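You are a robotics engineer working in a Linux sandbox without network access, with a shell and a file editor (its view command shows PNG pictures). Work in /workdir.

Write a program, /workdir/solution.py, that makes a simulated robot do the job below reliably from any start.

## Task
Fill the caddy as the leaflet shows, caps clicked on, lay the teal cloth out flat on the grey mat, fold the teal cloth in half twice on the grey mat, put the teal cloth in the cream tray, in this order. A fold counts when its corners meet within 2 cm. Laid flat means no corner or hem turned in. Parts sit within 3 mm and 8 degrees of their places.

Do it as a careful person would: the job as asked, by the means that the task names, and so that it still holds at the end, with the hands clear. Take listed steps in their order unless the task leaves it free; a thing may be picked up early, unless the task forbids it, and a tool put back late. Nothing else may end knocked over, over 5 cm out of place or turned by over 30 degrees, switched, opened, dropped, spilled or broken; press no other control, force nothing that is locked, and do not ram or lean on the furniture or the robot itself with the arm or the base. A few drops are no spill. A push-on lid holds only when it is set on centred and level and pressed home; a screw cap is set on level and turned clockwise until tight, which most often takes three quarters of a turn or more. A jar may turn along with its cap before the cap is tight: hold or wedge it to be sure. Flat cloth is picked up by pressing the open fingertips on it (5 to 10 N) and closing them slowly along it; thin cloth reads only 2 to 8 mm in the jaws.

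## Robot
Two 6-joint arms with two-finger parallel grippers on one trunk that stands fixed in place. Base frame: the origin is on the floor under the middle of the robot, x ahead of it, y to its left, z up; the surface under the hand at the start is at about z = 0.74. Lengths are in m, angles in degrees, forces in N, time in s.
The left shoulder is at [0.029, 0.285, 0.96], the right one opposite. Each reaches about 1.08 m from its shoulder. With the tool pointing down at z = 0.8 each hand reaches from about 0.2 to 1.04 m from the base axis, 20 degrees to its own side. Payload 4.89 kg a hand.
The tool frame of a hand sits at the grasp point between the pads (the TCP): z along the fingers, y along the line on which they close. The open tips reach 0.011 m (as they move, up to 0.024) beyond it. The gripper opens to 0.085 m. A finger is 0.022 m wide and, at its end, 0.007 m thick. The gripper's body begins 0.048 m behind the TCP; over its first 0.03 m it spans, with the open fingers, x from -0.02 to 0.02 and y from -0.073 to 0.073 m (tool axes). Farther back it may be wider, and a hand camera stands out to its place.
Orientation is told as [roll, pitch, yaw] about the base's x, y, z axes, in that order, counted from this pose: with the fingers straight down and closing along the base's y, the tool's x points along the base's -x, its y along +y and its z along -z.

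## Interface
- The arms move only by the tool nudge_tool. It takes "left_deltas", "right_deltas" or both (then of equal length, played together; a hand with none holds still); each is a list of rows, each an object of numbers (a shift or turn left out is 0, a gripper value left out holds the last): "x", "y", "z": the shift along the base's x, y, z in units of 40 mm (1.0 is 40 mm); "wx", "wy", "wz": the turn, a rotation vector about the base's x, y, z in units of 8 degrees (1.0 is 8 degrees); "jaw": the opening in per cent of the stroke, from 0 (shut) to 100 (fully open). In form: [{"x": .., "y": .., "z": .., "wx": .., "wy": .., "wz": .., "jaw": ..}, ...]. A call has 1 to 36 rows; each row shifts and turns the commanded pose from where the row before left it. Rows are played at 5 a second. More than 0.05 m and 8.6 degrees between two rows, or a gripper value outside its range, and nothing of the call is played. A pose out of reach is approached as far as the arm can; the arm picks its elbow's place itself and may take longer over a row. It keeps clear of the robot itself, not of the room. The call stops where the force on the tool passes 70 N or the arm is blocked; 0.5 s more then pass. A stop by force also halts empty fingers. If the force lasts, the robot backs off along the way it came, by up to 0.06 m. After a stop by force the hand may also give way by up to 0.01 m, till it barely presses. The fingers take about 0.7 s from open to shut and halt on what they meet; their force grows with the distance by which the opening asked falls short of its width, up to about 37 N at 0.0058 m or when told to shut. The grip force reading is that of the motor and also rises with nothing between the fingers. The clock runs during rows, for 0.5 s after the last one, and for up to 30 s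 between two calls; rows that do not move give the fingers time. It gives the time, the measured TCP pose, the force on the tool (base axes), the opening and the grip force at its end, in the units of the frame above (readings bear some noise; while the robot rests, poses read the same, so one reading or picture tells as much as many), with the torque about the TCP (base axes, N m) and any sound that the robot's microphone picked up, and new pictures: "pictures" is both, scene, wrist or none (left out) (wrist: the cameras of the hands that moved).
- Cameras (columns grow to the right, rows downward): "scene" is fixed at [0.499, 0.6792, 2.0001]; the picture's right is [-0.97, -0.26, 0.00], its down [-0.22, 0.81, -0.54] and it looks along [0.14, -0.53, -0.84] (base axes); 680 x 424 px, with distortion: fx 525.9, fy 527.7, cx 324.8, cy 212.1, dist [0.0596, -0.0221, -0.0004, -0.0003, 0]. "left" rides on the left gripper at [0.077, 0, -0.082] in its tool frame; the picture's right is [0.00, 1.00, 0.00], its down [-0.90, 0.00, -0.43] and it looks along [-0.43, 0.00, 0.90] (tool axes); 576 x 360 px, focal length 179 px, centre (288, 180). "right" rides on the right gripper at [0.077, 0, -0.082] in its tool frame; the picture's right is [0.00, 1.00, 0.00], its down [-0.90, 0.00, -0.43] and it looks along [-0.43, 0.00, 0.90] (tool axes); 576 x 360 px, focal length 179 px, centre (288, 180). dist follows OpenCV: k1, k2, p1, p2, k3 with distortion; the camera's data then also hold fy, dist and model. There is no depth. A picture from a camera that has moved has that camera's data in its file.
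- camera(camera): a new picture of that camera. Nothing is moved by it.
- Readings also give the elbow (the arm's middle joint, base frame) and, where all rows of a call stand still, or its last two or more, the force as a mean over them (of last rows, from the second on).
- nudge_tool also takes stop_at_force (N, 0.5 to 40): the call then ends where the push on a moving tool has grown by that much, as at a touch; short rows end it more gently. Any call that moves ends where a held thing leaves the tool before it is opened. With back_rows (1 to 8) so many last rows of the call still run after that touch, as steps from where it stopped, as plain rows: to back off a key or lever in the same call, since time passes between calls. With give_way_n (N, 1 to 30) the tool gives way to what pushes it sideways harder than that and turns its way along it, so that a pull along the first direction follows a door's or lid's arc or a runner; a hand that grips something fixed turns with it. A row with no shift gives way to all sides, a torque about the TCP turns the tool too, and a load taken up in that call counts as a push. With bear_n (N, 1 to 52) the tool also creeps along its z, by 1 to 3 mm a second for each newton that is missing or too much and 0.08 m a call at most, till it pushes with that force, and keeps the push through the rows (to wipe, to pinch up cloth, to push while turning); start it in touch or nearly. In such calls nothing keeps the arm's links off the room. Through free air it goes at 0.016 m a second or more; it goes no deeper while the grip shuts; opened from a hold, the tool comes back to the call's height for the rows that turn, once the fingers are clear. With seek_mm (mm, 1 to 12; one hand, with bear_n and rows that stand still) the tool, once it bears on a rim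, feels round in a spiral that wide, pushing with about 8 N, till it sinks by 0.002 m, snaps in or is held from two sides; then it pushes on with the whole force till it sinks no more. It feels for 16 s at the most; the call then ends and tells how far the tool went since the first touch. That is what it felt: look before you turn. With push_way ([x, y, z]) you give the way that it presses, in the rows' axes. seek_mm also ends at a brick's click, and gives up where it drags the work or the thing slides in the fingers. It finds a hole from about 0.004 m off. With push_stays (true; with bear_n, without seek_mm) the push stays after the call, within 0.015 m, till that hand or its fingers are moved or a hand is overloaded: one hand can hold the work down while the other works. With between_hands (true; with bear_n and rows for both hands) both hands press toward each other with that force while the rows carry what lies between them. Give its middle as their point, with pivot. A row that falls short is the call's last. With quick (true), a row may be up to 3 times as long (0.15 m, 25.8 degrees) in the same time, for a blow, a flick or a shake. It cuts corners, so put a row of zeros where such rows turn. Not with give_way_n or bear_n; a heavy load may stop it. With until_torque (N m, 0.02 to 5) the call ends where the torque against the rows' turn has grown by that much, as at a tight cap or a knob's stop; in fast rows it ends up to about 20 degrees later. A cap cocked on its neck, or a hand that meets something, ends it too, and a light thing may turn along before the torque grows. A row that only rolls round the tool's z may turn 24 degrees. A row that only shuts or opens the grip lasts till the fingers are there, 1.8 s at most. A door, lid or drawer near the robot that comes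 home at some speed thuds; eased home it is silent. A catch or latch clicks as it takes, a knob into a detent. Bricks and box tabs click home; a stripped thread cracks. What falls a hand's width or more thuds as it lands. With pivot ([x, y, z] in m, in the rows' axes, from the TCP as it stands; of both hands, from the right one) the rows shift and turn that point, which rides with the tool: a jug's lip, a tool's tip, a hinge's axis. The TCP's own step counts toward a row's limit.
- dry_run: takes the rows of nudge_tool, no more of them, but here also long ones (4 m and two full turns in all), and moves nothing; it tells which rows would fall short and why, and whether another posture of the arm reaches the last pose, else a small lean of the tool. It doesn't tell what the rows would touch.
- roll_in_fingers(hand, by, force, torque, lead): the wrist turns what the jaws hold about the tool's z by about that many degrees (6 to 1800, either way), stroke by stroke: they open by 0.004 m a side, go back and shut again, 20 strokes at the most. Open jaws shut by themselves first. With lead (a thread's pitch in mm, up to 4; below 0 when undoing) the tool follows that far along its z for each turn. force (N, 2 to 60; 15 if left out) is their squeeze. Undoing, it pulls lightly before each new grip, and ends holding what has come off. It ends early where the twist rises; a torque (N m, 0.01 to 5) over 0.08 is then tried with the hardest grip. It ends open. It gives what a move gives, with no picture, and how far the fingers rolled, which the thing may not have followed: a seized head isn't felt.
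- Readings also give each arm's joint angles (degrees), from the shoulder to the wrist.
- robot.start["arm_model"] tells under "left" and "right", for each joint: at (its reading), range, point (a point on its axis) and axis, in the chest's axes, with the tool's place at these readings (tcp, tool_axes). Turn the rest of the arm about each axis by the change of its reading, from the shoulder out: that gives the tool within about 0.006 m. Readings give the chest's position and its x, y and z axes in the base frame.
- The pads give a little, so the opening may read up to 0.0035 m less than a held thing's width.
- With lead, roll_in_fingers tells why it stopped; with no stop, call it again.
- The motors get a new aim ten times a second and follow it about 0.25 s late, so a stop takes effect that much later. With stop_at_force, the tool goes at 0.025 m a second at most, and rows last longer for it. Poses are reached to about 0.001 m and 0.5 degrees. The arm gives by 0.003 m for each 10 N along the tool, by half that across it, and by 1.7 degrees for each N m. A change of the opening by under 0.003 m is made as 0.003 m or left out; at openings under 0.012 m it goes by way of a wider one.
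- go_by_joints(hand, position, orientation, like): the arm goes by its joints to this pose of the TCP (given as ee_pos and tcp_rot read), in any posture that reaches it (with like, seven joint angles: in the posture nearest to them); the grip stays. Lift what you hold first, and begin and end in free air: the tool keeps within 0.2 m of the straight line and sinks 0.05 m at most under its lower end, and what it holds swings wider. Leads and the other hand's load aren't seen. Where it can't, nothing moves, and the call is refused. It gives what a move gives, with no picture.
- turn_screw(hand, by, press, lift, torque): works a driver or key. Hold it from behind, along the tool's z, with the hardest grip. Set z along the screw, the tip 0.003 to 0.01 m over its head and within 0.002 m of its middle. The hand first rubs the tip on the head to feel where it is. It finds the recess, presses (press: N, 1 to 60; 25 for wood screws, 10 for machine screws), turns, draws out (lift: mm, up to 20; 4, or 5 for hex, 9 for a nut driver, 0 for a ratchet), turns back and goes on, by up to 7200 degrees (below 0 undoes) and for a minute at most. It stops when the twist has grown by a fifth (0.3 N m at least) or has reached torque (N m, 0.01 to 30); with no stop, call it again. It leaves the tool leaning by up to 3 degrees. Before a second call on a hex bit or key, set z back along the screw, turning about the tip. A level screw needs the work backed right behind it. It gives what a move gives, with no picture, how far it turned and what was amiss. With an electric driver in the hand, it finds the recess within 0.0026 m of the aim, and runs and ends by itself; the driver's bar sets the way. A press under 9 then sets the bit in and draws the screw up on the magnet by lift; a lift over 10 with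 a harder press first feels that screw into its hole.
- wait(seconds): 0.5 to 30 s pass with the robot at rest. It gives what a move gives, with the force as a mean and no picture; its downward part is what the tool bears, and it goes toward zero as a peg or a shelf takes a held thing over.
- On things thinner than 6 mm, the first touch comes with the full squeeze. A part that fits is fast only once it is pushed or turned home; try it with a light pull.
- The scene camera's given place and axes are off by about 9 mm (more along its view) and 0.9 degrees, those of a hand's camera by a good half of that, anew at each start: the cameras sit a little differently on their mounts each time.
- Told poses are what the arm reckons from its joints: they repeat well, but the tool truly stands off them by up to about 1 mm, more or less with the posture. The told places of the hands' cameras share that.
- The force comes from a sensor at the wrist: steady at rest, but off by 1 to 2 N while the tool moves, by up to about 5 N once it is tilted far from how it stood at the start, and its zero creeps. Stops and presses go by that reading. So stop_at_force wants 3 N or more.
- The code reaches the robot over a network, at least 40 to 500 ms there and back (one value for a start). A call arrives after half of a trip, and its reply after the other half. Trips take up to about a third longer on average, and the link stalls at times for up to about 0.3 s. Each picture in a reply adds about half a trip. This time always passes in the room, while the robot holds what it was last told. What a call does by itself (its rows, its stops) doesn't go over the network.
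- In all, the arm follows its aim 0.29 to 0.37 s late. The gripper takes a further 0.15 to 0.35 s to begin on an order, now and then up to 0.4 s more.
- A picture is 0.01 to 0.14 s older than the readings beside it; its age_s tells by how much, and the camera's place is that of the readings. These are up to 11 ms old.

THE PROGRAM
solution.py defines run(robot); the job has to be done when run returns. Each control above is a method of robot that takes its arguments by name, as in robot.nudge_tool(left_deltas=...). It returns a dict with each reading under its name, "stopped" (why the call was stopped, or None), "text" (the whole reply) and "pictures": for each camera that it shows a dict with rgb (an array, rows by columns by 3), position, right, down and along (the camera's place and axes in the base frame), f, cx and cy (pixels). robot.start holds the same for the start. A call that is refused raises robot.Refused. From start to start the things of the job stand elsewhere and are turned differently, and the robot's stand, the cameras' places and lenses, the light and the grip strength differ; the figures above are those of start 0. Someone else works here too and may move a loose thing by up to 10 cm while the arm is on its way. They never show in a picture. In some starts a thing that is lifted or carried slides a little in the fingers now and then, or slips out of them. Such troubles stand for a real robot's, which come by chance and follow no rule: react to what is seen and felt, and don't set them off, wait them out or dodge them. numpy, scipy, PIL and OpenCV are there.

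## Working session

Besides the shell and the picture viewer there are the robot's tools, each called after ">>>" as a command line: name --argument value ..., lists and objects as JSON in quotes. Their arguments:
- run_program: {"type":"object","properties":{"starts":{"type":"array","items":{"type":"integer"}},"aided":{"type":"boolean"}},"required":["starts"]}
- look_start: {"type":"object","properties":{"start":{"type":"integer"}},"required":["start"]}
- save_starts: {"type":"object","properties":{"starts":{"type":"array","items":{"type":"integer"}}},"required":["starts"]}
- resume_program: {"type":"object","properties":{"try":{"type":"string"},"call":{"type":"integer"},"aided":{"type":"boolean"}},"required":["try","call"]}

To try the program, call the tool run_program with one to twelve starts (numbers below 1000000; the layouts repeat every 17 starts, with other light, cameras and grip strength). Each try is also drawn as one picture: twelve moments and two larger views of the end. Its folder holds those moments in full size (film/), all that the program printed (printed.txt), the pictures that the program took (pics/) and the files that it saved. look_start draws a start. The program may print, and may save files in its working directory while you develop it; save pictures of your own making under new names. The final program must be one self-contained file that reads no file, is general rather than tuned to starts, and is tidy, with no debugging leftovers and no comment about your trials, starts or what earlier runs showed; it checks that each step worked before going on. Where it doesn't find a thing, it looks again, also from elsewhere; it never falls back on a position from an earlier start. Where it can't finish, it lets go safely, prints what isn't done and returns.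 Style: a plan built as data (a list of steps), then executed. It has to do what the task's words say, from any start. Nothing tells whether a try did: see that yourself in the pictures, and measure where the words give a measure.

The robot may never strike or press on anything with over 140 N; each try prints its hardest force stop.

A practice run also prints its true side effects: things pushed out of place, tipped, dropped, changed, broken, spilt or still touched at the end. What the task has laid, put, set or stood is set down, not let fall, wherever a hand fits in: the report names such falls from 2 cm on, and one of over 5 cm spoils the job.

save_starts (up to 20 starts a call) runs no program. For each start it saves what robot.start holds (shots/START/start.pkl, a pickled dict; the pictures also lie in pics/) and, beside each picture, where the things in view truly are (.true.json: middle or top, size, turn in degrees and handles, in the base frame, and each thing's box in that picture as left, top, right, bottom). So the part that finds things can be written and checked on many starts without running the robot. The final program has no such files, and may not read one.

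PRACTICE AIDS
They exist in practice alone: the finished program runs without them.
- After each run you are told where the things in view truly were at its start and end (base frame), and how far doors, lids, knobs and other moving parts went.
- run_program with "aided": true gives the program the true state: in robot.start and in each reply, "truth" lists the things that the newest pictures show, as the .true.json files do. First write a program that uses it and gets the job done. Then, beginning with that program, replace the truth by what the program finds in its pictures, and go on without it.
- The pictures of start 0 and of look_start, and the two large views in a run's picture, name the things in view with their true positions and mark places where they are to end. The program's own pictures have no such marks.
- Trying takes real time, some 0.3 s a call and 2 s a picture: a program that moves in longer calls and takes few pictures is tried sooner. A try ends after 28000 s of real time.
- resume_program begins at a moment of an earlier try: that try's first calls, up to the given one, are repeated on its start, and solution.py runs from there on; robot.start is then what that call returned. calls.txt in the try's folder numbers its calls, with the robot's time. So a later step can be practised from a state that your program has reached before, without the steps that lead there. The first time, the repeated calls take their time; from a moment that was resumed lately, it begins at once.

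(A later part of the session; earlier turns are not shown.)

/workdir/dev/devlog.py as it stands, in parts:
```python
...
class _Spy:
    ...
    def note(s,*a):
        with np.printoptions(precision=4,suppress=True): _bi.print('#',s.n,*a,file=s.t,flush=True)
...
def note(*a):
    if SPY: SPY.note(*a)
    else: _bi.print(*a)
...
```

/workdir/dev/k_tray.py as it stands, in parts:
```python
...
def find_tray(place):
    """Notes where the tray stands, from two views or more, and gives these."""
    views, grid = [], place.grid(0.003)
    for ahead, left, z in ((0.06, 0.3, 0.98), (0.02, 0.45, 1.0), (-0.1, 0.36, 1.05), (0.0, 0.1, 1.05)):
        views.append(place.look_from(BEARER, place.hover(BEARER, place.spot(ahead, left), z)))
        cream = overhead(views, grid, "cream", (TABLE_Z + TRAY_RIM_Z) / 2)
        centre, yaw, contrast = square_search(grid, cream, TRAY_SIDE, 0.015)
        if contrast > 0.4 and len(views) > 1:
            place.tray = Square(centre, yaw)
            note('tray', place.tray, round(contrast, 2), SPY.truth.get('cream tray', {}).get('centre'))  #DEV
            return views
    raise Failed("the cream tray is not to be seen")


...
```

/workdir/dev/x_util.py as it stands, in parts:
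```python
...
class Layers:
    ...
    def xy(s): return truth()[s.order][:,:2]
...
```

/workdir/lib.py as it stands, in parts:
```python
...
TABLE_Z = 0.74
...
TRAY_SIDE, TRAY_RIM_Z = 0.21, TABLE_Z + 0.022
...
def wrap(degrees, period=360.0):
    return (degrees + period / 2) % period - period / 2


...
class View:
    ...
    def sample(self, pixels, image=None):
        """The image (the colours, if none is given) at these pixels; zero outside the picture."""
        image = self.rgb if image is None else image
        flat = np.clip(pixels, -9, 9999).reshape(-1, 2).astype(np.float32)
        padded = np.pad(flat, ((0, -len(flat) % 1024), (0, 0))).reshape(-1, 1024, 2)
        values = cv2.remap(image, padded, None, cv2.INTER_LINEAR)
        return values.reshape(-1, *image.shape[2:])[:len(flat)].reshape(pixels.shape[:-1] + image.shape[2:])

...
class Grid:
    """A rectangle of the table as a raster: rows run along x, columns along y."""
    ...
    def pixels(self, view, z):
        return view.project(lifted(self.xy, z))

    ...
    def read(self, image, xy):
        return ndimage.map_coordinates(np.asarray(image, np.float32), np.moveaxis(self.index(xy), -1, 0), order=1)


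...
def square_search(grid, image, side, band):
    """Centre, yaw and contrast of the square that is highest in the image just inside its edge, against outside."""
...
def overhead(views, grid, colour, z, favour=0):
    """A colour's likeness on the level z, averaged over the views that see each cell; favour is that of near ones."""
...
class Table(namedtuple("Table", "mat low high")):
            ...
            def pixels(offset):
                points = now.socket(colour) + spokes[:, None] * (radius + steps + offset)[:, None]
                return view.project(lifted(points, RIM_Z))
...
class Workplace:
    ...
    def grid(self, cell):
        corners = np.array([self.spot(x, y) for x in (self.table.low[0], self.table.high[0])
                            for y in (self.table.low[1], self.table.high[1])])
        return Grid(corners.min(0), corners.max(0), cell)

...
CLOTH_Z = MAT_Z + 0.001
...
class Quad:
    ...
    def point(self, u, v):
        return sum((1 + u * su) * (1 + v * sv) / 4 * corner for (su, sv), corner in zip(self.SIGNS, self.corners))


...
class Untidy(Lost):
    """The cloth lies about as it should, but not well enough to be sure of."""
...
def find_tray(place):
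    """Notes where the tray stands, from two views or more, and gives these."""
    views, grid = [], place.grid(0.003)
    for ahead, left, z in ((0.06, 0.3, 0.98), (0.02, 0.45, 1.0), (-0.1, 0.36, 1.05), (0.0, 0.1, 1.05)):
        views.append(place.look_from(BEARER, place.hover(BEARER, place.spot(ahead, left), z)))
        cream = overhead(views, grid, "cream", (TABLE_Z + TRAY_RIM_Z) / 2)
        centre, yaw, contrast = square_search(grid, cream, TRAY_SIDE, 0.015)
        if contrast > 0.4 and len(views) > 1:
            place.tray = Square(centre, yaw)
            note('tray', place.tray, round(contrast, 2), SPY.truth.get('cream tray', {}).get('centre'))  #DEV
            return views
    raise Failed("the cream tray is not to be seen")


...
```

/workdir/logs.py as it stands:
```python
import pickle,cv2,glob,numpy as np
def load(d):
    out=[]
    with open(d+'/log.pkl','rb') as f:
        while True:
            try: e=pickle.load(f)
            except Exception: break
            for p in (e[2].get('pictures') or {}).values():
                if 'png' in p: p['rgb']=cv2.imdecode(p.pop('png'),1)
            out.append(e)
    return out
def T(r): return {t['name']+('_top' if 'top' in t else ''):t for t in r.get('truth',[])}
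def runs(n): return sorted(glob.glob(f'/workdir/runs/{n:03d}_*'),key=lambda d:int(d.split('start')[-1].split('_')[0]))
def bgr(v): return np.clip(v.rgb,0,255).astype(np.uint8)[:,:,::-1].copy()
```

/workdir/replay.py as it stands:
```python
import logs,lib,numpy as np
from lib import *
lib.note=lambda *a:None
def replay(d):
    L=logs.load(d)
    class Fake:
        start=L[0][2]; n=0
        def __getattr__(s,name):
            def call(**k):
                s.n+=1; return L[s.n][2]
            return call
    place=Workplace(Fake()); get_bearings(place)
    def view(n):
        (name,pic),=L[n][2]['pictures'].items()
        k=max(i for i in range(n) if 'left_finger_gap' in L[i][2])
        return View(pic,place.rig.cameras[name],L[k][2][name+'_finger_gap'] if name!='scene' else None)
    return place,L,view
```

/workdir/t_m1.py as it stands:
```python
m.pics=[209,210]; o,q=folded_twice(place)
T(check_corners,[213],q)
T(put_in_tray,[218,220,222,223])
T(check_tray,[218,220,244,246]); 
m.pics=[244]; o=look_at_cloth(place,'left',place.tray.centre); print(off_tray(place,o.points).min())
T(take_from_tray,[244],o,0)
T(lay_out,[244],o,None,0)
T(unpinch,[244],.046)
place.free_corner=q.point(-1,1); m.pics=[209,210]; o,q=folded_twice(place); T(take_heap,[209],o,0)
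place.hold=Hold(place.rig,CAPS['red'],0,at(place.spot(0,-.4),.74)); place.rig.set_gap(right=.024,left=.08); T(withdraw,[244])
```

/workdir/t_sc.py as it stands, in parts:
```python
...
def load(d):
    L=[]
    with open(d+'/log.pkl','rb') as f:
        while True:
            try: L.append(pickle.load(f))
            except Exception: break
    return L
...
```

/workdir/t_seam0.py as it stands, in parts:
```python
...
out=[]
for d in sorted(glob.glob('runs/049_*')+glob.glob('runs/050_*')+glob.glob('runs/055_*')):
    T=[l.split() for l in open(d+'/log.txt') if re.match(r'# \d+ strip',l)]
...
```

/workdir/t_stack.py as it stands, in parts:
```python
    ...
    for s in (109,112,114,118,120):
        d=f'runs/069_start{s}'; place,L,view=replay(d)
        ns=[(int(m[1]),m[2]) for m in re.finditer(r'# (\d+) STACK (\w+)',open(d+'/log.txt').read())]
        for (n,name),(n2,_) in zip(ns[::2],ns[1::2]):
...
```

```bash
cd /workdir; grep -h "^# [0-9]* tray Square" runs/0[4-6]*/log.txt | sed -E 's/.*\)\) ([0-9.]{4}).*/\1/' | sort | tr '\n' ' '; cat > t_tc.py <<'E'
import re
from replay import *
for s in (109,112,114,118):
    d=f'runs/069_start{s}'; place,L,view=replay(d); txt=open(d+'/log.txt').read()
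    n=int(re.findall(r'\n(\d+) +camer look_from<look_at_cloth',txt)[-1]); a=[int(x) for x in re.findall(r'\n(\d+) +camer look_from<find_tray',txt)]
    t=logs.T(L[n][2])['cream tray']
    for vs in ([view(k) for k in a],[view(n)]):
        g=place.grid(.003); cream=overhead(vs,g,'cream',(TABLE_Z+TRAY_RIM_Z)/2); teal=overhead(vs,g,'teal',CLOTH_Z)
        for im in (cream,np.maximum(cream,teal)):
            c,y,k=square_search(g,im,TRAY_SIDE,.015); far=im*(np.linalg.norm(g.xy-t['centre'][:2],axis=-1)>.17)
            print(s,len(vs),np.round((c-t['centre'][:2])*1000),y,t.get('yaw',t.get('turn')),round(float(k),2),'else',round(float(square_search(g,far,TRAY_SIDE,.015)[2]),2),end=' | ')
        print()
E
python3 t_tc.py
```

```text
0.46 0.46 0.49 0.49 0.49 0.50 0.50 0.51 0.51 0.51 0.51 0.51 0.52 0.52 0.52 0.52 0.52 0.53 0.53 0.53 0.54 0.54 0.55 0.56 0.56 0.56 0.57 0.58 0.63 0.63 109 2 [-4.  3.] 3.0 -86.0 0.5 else 0.19 | 109 2 [-4.  3.] 3.0 -86.0 0.5 else 0.37 | 
109 1 [-1.  6.] 3.0 -86.0 0.44 else 0.29 | 109 1 [-1.  6.] 6.0 -86.0 0.51 else 0.29 | 
112 2 [-7.  6.] -15.0 -105.0 0.47 else 0.36 | 112 2 [-7.  6.] -15.0 -105.0 0.47 else 0.36 | 
112 1 [-1.  9.] -15.0 -105.0 0.42 else 0.3 | 112 1 [11.  6.] -15.0 -105.0 0.54 else 0.3 | 
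114 2 [14. -3.] -18.0 -107.0 0.52 else 0.24 | 114 2 [14. -3.] -18.0 -107.0 0.52 else 0.37 | 
114 1 [8. 0.] -15.0 -107.0 0.53 else 0.25 | 114 1 [2. 3.] -15.0 -107.0 0.56 else 0.25 | 
118 2 [-4.  1.] -18.0 -107.0 0.49 else 0.25 | 118 2 [-4.  1.] -18.0 -107.0 0.49 else 0.36 | 
118 1 [2. 1.] -21.0 -107.0 0.52 else 0.24 | 118 1 [2. 1.] -21.0 -107.0 0.52 else 0.24 | 
```

```bash
cd /workdir; cat > t_tc2.py <<'E'
import re,pickle,os,glob
from replay import *
if not os.path.exists('v/tray.pkl'):
    out=[]
    for d in sorted(glob.glob('runs/069_*')+glob.glob('runs/055_*')+glob.glob('runs/050_*')+glob.glob('runs/049_*')):
        txt=open(d+'/log.txt').read(); a=[int(x) for x in re.findall(r'\n(\d+) +camer look_from<find_tray',txt)]
        if not a: continue
        place,L,view=replay(d); n=int(re.findall(r'\n(\d+) +camer look_from<look_at_cloth',txt)[-1])
        t=logs.T(L[a[0]][2])['cream tray']; out.append((d,[view(k) for k in a],view(n) if n>a[-1] else None,t,place.grid(.003).low,place.grid(.003).xy[-1,-1]))
    pickle.dump(out,open('v/tray.pkl','wb'))
D=pickle.load(open('v/tray.pkl','rb')); print(len(D),D[0][3])
rows=[]
for d,vs,last,t,lo,hi in D[-5:]:
    c=np.array(t['centre'][:2]); g=Grid(c-.16,c+.1599,.001); r=[]
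    for v in (vs[0],vs[1],last or vs[0]): r.append(np.clip(v.sample(g.pixels(v,TRAY_RIM_Z)),0,255).astype(np.uint8)[::-1,::-1,::-1])
    r.append(cv2.cvtColor((255*overhead(vs,g,'cream',.751)).astype(np.uint8)[::-1,::-1],cv2.COLOR_GRAY2BGR)); rows.append(np.vstack(r))
cv2.imwrite('v/a.png',cv2.resize(np.hstack(rows),None,fx=.8,fy=.8))
E
python3 t_tc2.py
```

```text
20 {'name': 'cream tray', 'centre': [1.031, 0.293, 0.751], 'size': [0.21, 0.21, 0.022], 'yaw': -89.0, 'tilt': 0, 'foot_top_z': [0.74, 0.762]}
```

View /workdir/v/a.png

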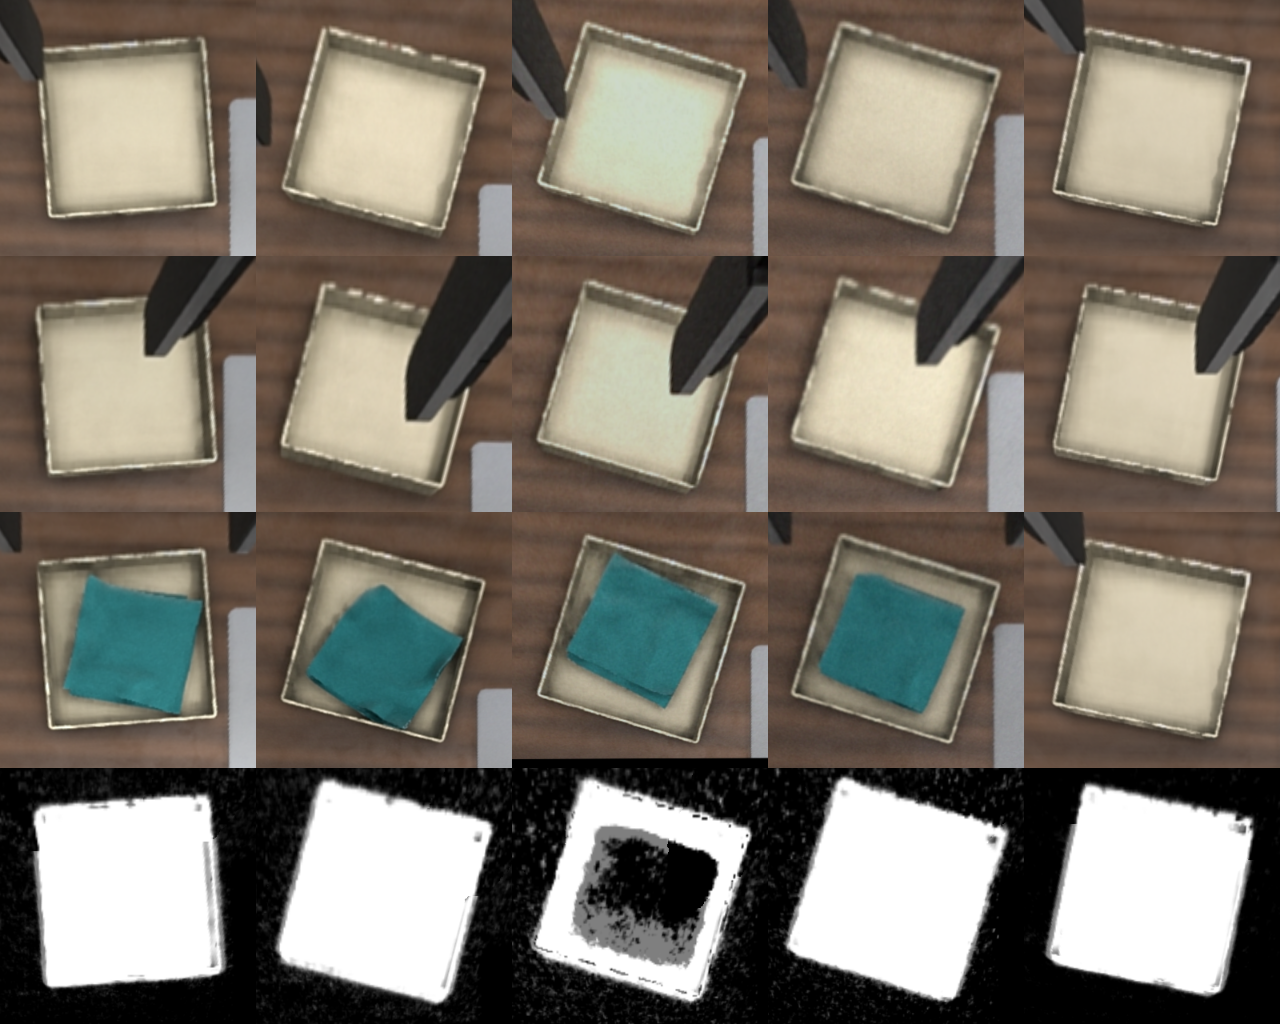

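```bash
cd /workdir; cat > t_tc3.py <<'E'
import pickle
from lib import *
D=pickle.load(open('v/tray.pkl','rb'))
for side,z,band in ((.21,.751,.015),(.222,.751,.012),(.226,.751,.012),(.222,.756,.012)):
    E=[];K=[];O=[]
    for d,vs,last,t,lo,hi in D:
        g=Grid(lo,hi,.003); im=overhead(vs,g,'cream',z); c,y,k=square_search(g,im,side,band)
        E.append([*(c-t['centre'][:2])*1000,wrap(y-t['yaw'],90)]); K.append(k); O.append(square_search(g,im*(np.linalg.norm(g.xy-t['centre'][:2],axis=-1)>.17),side,band)[2])
    E=np.array(E); print(side,z,'mean',E.mean(0).round(1),'max',np.abs(E).max(0).round(1),'contrast',np.round([min(K),np.mean(K)],2),'else',round(max(O),2))
E
python3 t_tc3.py
```

```text
0.21 0.751 mean [-1.1  1.8 -0.6] max [15.   6.4  4. ] contrast [0.46 0.52] else 0.36
0.222 0.751 mean [ 5.4 -1.7 -0.4] max [7.1 4.1 4. ] contrast [0.59 0.72] else 0.35
0.226 0.751 mean [ 5.4 -1.7 -0. ] max [7.1 4.1 2. ] contrast [0.65 0.71] else 0.32
0.222 0.756 mean [ 2.4 -1.2 -0.2] max [4.1 4.1 2. ] contrast [0.68 0.76] else 0.33
```

```bash
cd /workdir; python3 - <<'E'
def sub(f,a,b):
    s=open(f).read(); assert s.count(a)==1,(f,a,s.count(a)); open(f,'w').write(s.replace(a,b))
sub('dev/k_tray.py','''        cream = overhead(views, grid, "cream", (TABLE_Z + TRAY_RIM_Z) / 2)
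        centre, yaw, contrast = square_search(grid, cream, TRAY_SIDE, 0.015)
        if contrast > 0.4 and''','''        cream = overhead(views, grid, "cream", TRAY_RIM_Z - 0.004)
        centre, yaw, contrast = square_search(grid, cream, TRAY_SIDE + 0.014, 0.012)
        if contrast > 0.47 and''')
E
for r in 049 050 055 069; do python3 t_sum.py $r; done | cut -c1-230
```

```text
71 0.18 H t t t 1.0 h 1.0 [flat #178 324s] [once #195 38s] b b f22 [again #230 55s] [packet_closeups #234 8s] f22 f22 f21 f21 f20 f21 t20 [tray #263 43s]
72 0.18 H t t t t t t t t t t t t !333 TimeUp()!
73 0.19 H t t t t 1.0 h 1.0 [flat #199 355s] [once #216 38s] b b b f19 [again #260 62s] [packet_closeups #264 8s] f19 f19 f18 f19 f20 f20 t20 [tray #293 48s]
74 0.27 H t 0.81 h 1.0 h 1.0 [flat #172 332s] !184 Lost('the cloth slipped from the f!
75 0.24 H t 0.95 h 0.96 h 1.0 T 1.0 [flat #187 355s] [once #204 37s] b b f28 [again #239 52s] [packet_closeups #243 8s] f28 f27 f26 f27 f26 f23 t23 [tray #272 47s]
76 0.21 H t t 1.0 T 1.0 [flat #126 210s] [once #143 38s] b b f15 [again #178 50s] [packet_closeups #182 8s] f15 f15 f14 f14 f14 f10 t11 [tray #211 41s]
77 0.17 H t t t 0.69 h 1.0 [flat #202 384s] [once #219 39s] b b f17 [again #254 52s] [packet_closeups #258 8s] f17 f17 f15 f15 f16 f16 t15 [tray #287 48s]
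78 0.2 H t t t t t t 0.87 h 1.0 T 1.0 [flat #238 454s] [once #255 38s] b b b b f141 !307 Lost('the second fold is askew')!
79 0.26 H t t t t t 0.99 h 1.0 T 1.0 [flat #230 410s] [once #247 36s] b b f12 [again #282 52s] [packet_closeups #286 8s] f12 f16 f17 f18 f18 f22 t23 [tray #315 47s]
80 0.21 H t t t 0.98 T 1.0 [flat #149 250s] [once #166 36s] b b b b f15 !217 Lost('the second fold is askew')!
81 0.16 H t t 0.97 h 1.0 [flat #161 308s] [once #179 43s] b b f37 [again #214 60s] [packet_closeups #218 9s] f37 f34 f31 f31 f31 f28 t29 [tray #247 50s]
82 0.18 H t t t t 0.92 h 0.96 h 0.95 h 0.96 T 0.95 h 0.95 T 0.95 [flat #318 594s] [once #335 38s] b b b f20 [again #378 66s] [packet_closeups #382 8s] f20 f20 f19 f19 f20 f19 t19 [tray #411 49s]
83 0.28 H t t t t 0.99 h 0.96 T 1.0 [flat #240 448s] [once #257 37s] b b b [trial #348 139s]
84 0.2 H t t t t 0.95 h 1.0 T 1.0 [flat #207 446s] [once #224 40s] b b b [trial #317 160s]
85 0.27 H t 0.95 h 0.99 T 0.98 h 1.0 T 1.0 [flat #199 407s] [once #216 43s] b b b [trial #307 164s]
86 0.2 H t 0.79 h 0.98 T 0.99 [flat #145 260s] [once #162 37s] b b b b b b !254 Lost("the cloth isn't where it was!
87 0.23 H t t t 1.0 T 1.0 [flat #155 316s] [once #172 40s] b b b b [trial #269 167s]
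88 0.18 H t t t t t 0.97 T 0.99 [flat #189 345s] [once #206 37s] b b [trial #286 123s]
89 0.18 H t t t t 1.0 h 1.0 [flat #204 409s] [once #221 43s] b b b [trial #309 157s]
90 0.19 H t t 0.94 h 1.0 T 1.0 [flat #163 308s] [once #180 38s] b b b b b b [trial #295 165s]
91 0.27 H t 0.98 h 0.99 T 1.0 [flat #145 288s] [once #162 40s] b b b [trial #251 155s]
92 0.24 H t 0.95 h 0.98 h 1.0 T 0.99 [flat #189 366s] [once #206 41s] b b b b [trial #304 161s]
93 0.21 H t t t t 0.98 h 0.99 T 0.92 h 0.99 T 1.0 h !282 TimeUp()!
94 0.17 H t t 0.99 T 0.99 [flat #136 257s] [once #153 40s] b b [trial #234 136s]
100 0.28 H t t 1.0 [flat #124 216s] [once #141 37s] b b b b f15 [again #193 79s] [packet_closeups #197 8s] f15 f15 f24 f26 f27 f33 t33 [tray #226 50s]
101 0.2 H t t t 0.98 T 1.0 [flat #157 293s] [once #174 39s] b b f24 [again #209 50s] [packet_closeups #213 8s] f24 f26 f25 f26 f25 f25 t25 [tray #242 46s]
102 0.27 H t t t t t t t 0.99 h 1.0 [flat #339 666s] [once #356 39s] b b b f12 [again #399 65s] [packet_closeups #403 8s] f12 f12 f13 f12 f15 f19 t20 [tray #432 47s]
103 0.2 H t t 0.93 h 0.93 h !144 the hand doesn't get to the cloth! 0.93 h !150 the hand doesn't get to the cloth! 0.93 h 0.88 h 0.97 T 0.98 [flat #250 531s] [once #267 44s] b !271 Lost("the hand doesn't get to the !
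104 0.23 H t t 1.0 T 1.0 [flat #137 248s] [once #154 43s] b b f16 [again #189 58s] [packet_closeups #193 8s] f16 f16 f15 f15 f15 f15 t15 [tray #222 48s]
105 0.18 H t t t t 0.99 T 0.91 h 0.98 T 1.0 [flat #234 392s] [once #258 47s] b b b b b b b !312 Lost("the layers don't slide on ea!
106 0.18 H t t 0.86 h 0.98 T 1.0 [flat #171 350s] [once #195 55s] b b b b b !242 Lost('the first fold is askew')!
95 0.2 H t t t t 0.99 T 1.0 [flat #172 353s] [once #189 42s] b b b b b b b !240 Lost("the layers don't slide on ea!
96 0.26 H t t t t 0.97 h 1.0 T 1.0 [flat #208 404s] [once #225 41s] b b b f18 [again #268 68s] [packet_closeups #272 8s] f18 f21 f28 f29 f30 f33 t33 [tray #301 49s]
97 0.21 H t t t 1.0 T 1.0 h 1.0 [flat #203 366s] [once #220 40s] b b f18 [again #255 52s] [packet_closeups #259 8s] f18 f18 f20 f19 f18 f20 t19 [tray #288 46s]
98 0.16 H t t t t t 0.96 h 1.0 [flat #249 495s] [once #266 40s] b b f16 [again #301 59s] [packet_closeups #305 9s] f16 f16 f15 f15 f15 f15 t15 [tray #334 47s]
99 0.18 H t t 0.8 h 0.98 T 0.99 [flat #170 311s] [once #187 38s] b b b b b b b !243 Lost("the layers don't slide on ea!
107 0.19 H t t 0.68 H t t t t t !256 TimeUp()!
108 0.27 H t !43 the cloth slipped from the fingers! 0.26 H t t t t 0.99 T 1.0 h !272 TimeUp()!
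109 0.24 H t 0.84 h 0.99 T 1.0 [flat #151 310s] [once #168 44s] b b f16 [again #204 66s] [packet_closeups #210 11s] f16 f18 f18 f18 f19 f18 t19 [tray #238 55s] [tray_closeups #243 8s]
111 0.17 H t t t t t t t t t !270 TimeUp()!
112 0.2 H t t 0.95 h 1.0 [flat #153 274s] [once #170 40s] b b f13 [again #205 56s] [packet_closeups #211 8s] f13 f11 f10 f10 f11 f11 t10 [tray #239 46s] [tray_closeups #244 6s]
114 0.21 H t t t t 0.97 T 1.0 [flat #180 318s] [once #204 54s] b b b f22 [again #247 63s] [packet_closeups #253 8s] f22 f22 f23 f24 f22 f24 t24 [tray #281 42s] [tray_closeups #286 6s]
116 0.18 H t t 1.0 h 1.0 [flat #166 282s] [once #183 40s] b b b f142 !226 Lost('the second fold is askew')!
117 0.28 H t t 1.0 [flat #125 243s] [once #143 44s] b b f138 !178 Lost('the second fold is askew')!
118 0.2 H t t t 1.0 [flat #140 247s] [once #157 37s] b b b b f15 [again #210 72s] [packet_closeups #216 8s] f15 f9 f9 f8 f10 f11 t11 [tray #244 40s] [tray_closeups #249 6s]
120 0.2 H t t 0.97 T 0.99 [flat #136 251s] [once #153 40s] b b b b f22 [again #204 77s] [packet_closeups #210 9s] f22 !220 Lost("the hand doesn't get to the !
121 0.23 H t t t t t t t t !269 TimeUp()!
122 0.18 H t t t t t 0.99 h !234 TimeUp()!
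```

```bash
cd /workdir; cat > dev/x_force.py <<'E'
_pinch,_check=pinch,check_corners; FORCED=set()
def check_corners(place,quad):
    _check(place,quad)
    t=place.rig.reply['time']; where='tray' if _sys._getframe(1).f_code.co_name=='check_tray' else 'mat'
    if 'redo' not in FORCED and (where=='tray' and t<1080 or where=='mat' and t<950 and .77<place.mat.centre[0]<.8):
        FORCED.add('redo'); place.free_corner=quad.point(-1,1); raise Untidy('forced '+where)
def pinch(place,grips,gap,*a,**k):
    got=_pinch(place,grips,gap,*a,**k)
    if _sys._getframe(1).f_code.co_name=='pinch_strip' and 'un' not in FORCED and place.mat.centre[0]<.75 and place.rig.reply['time']<1000:
        FORCED.add('un'); note('END forced unpinch'); return []
    return got
E
./mk.sh dev/x_util.py dev/x_force.py; python3 undef.py; python3 t_mock.py t_m1.py 2>&1 | grep -E -- "->|Lost|Untidy|Failed|Error|tray Sq" | cut -c1-150
```

```text
undefined {'opener'}
check_corners -> None
tray Square(centre=array([0.64820794, 0.338286  ]), yaw=np.float64(-18.0)) 0.75 [0.646, 0.337, 0.751]
put_in_tray -> None
tray Square(centre=array([0.64820794, 0.338286  ]), yaw=np.float64(-18.0)) 0.75 [0.646, 0.337, 0.751]
check_tray Untidy('forced tray')
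take_from_tray -> None
lay_out Lost("the cloth isn't where it was laid")
unpinch -> None
take_heap -> left
withdraw -> None
```

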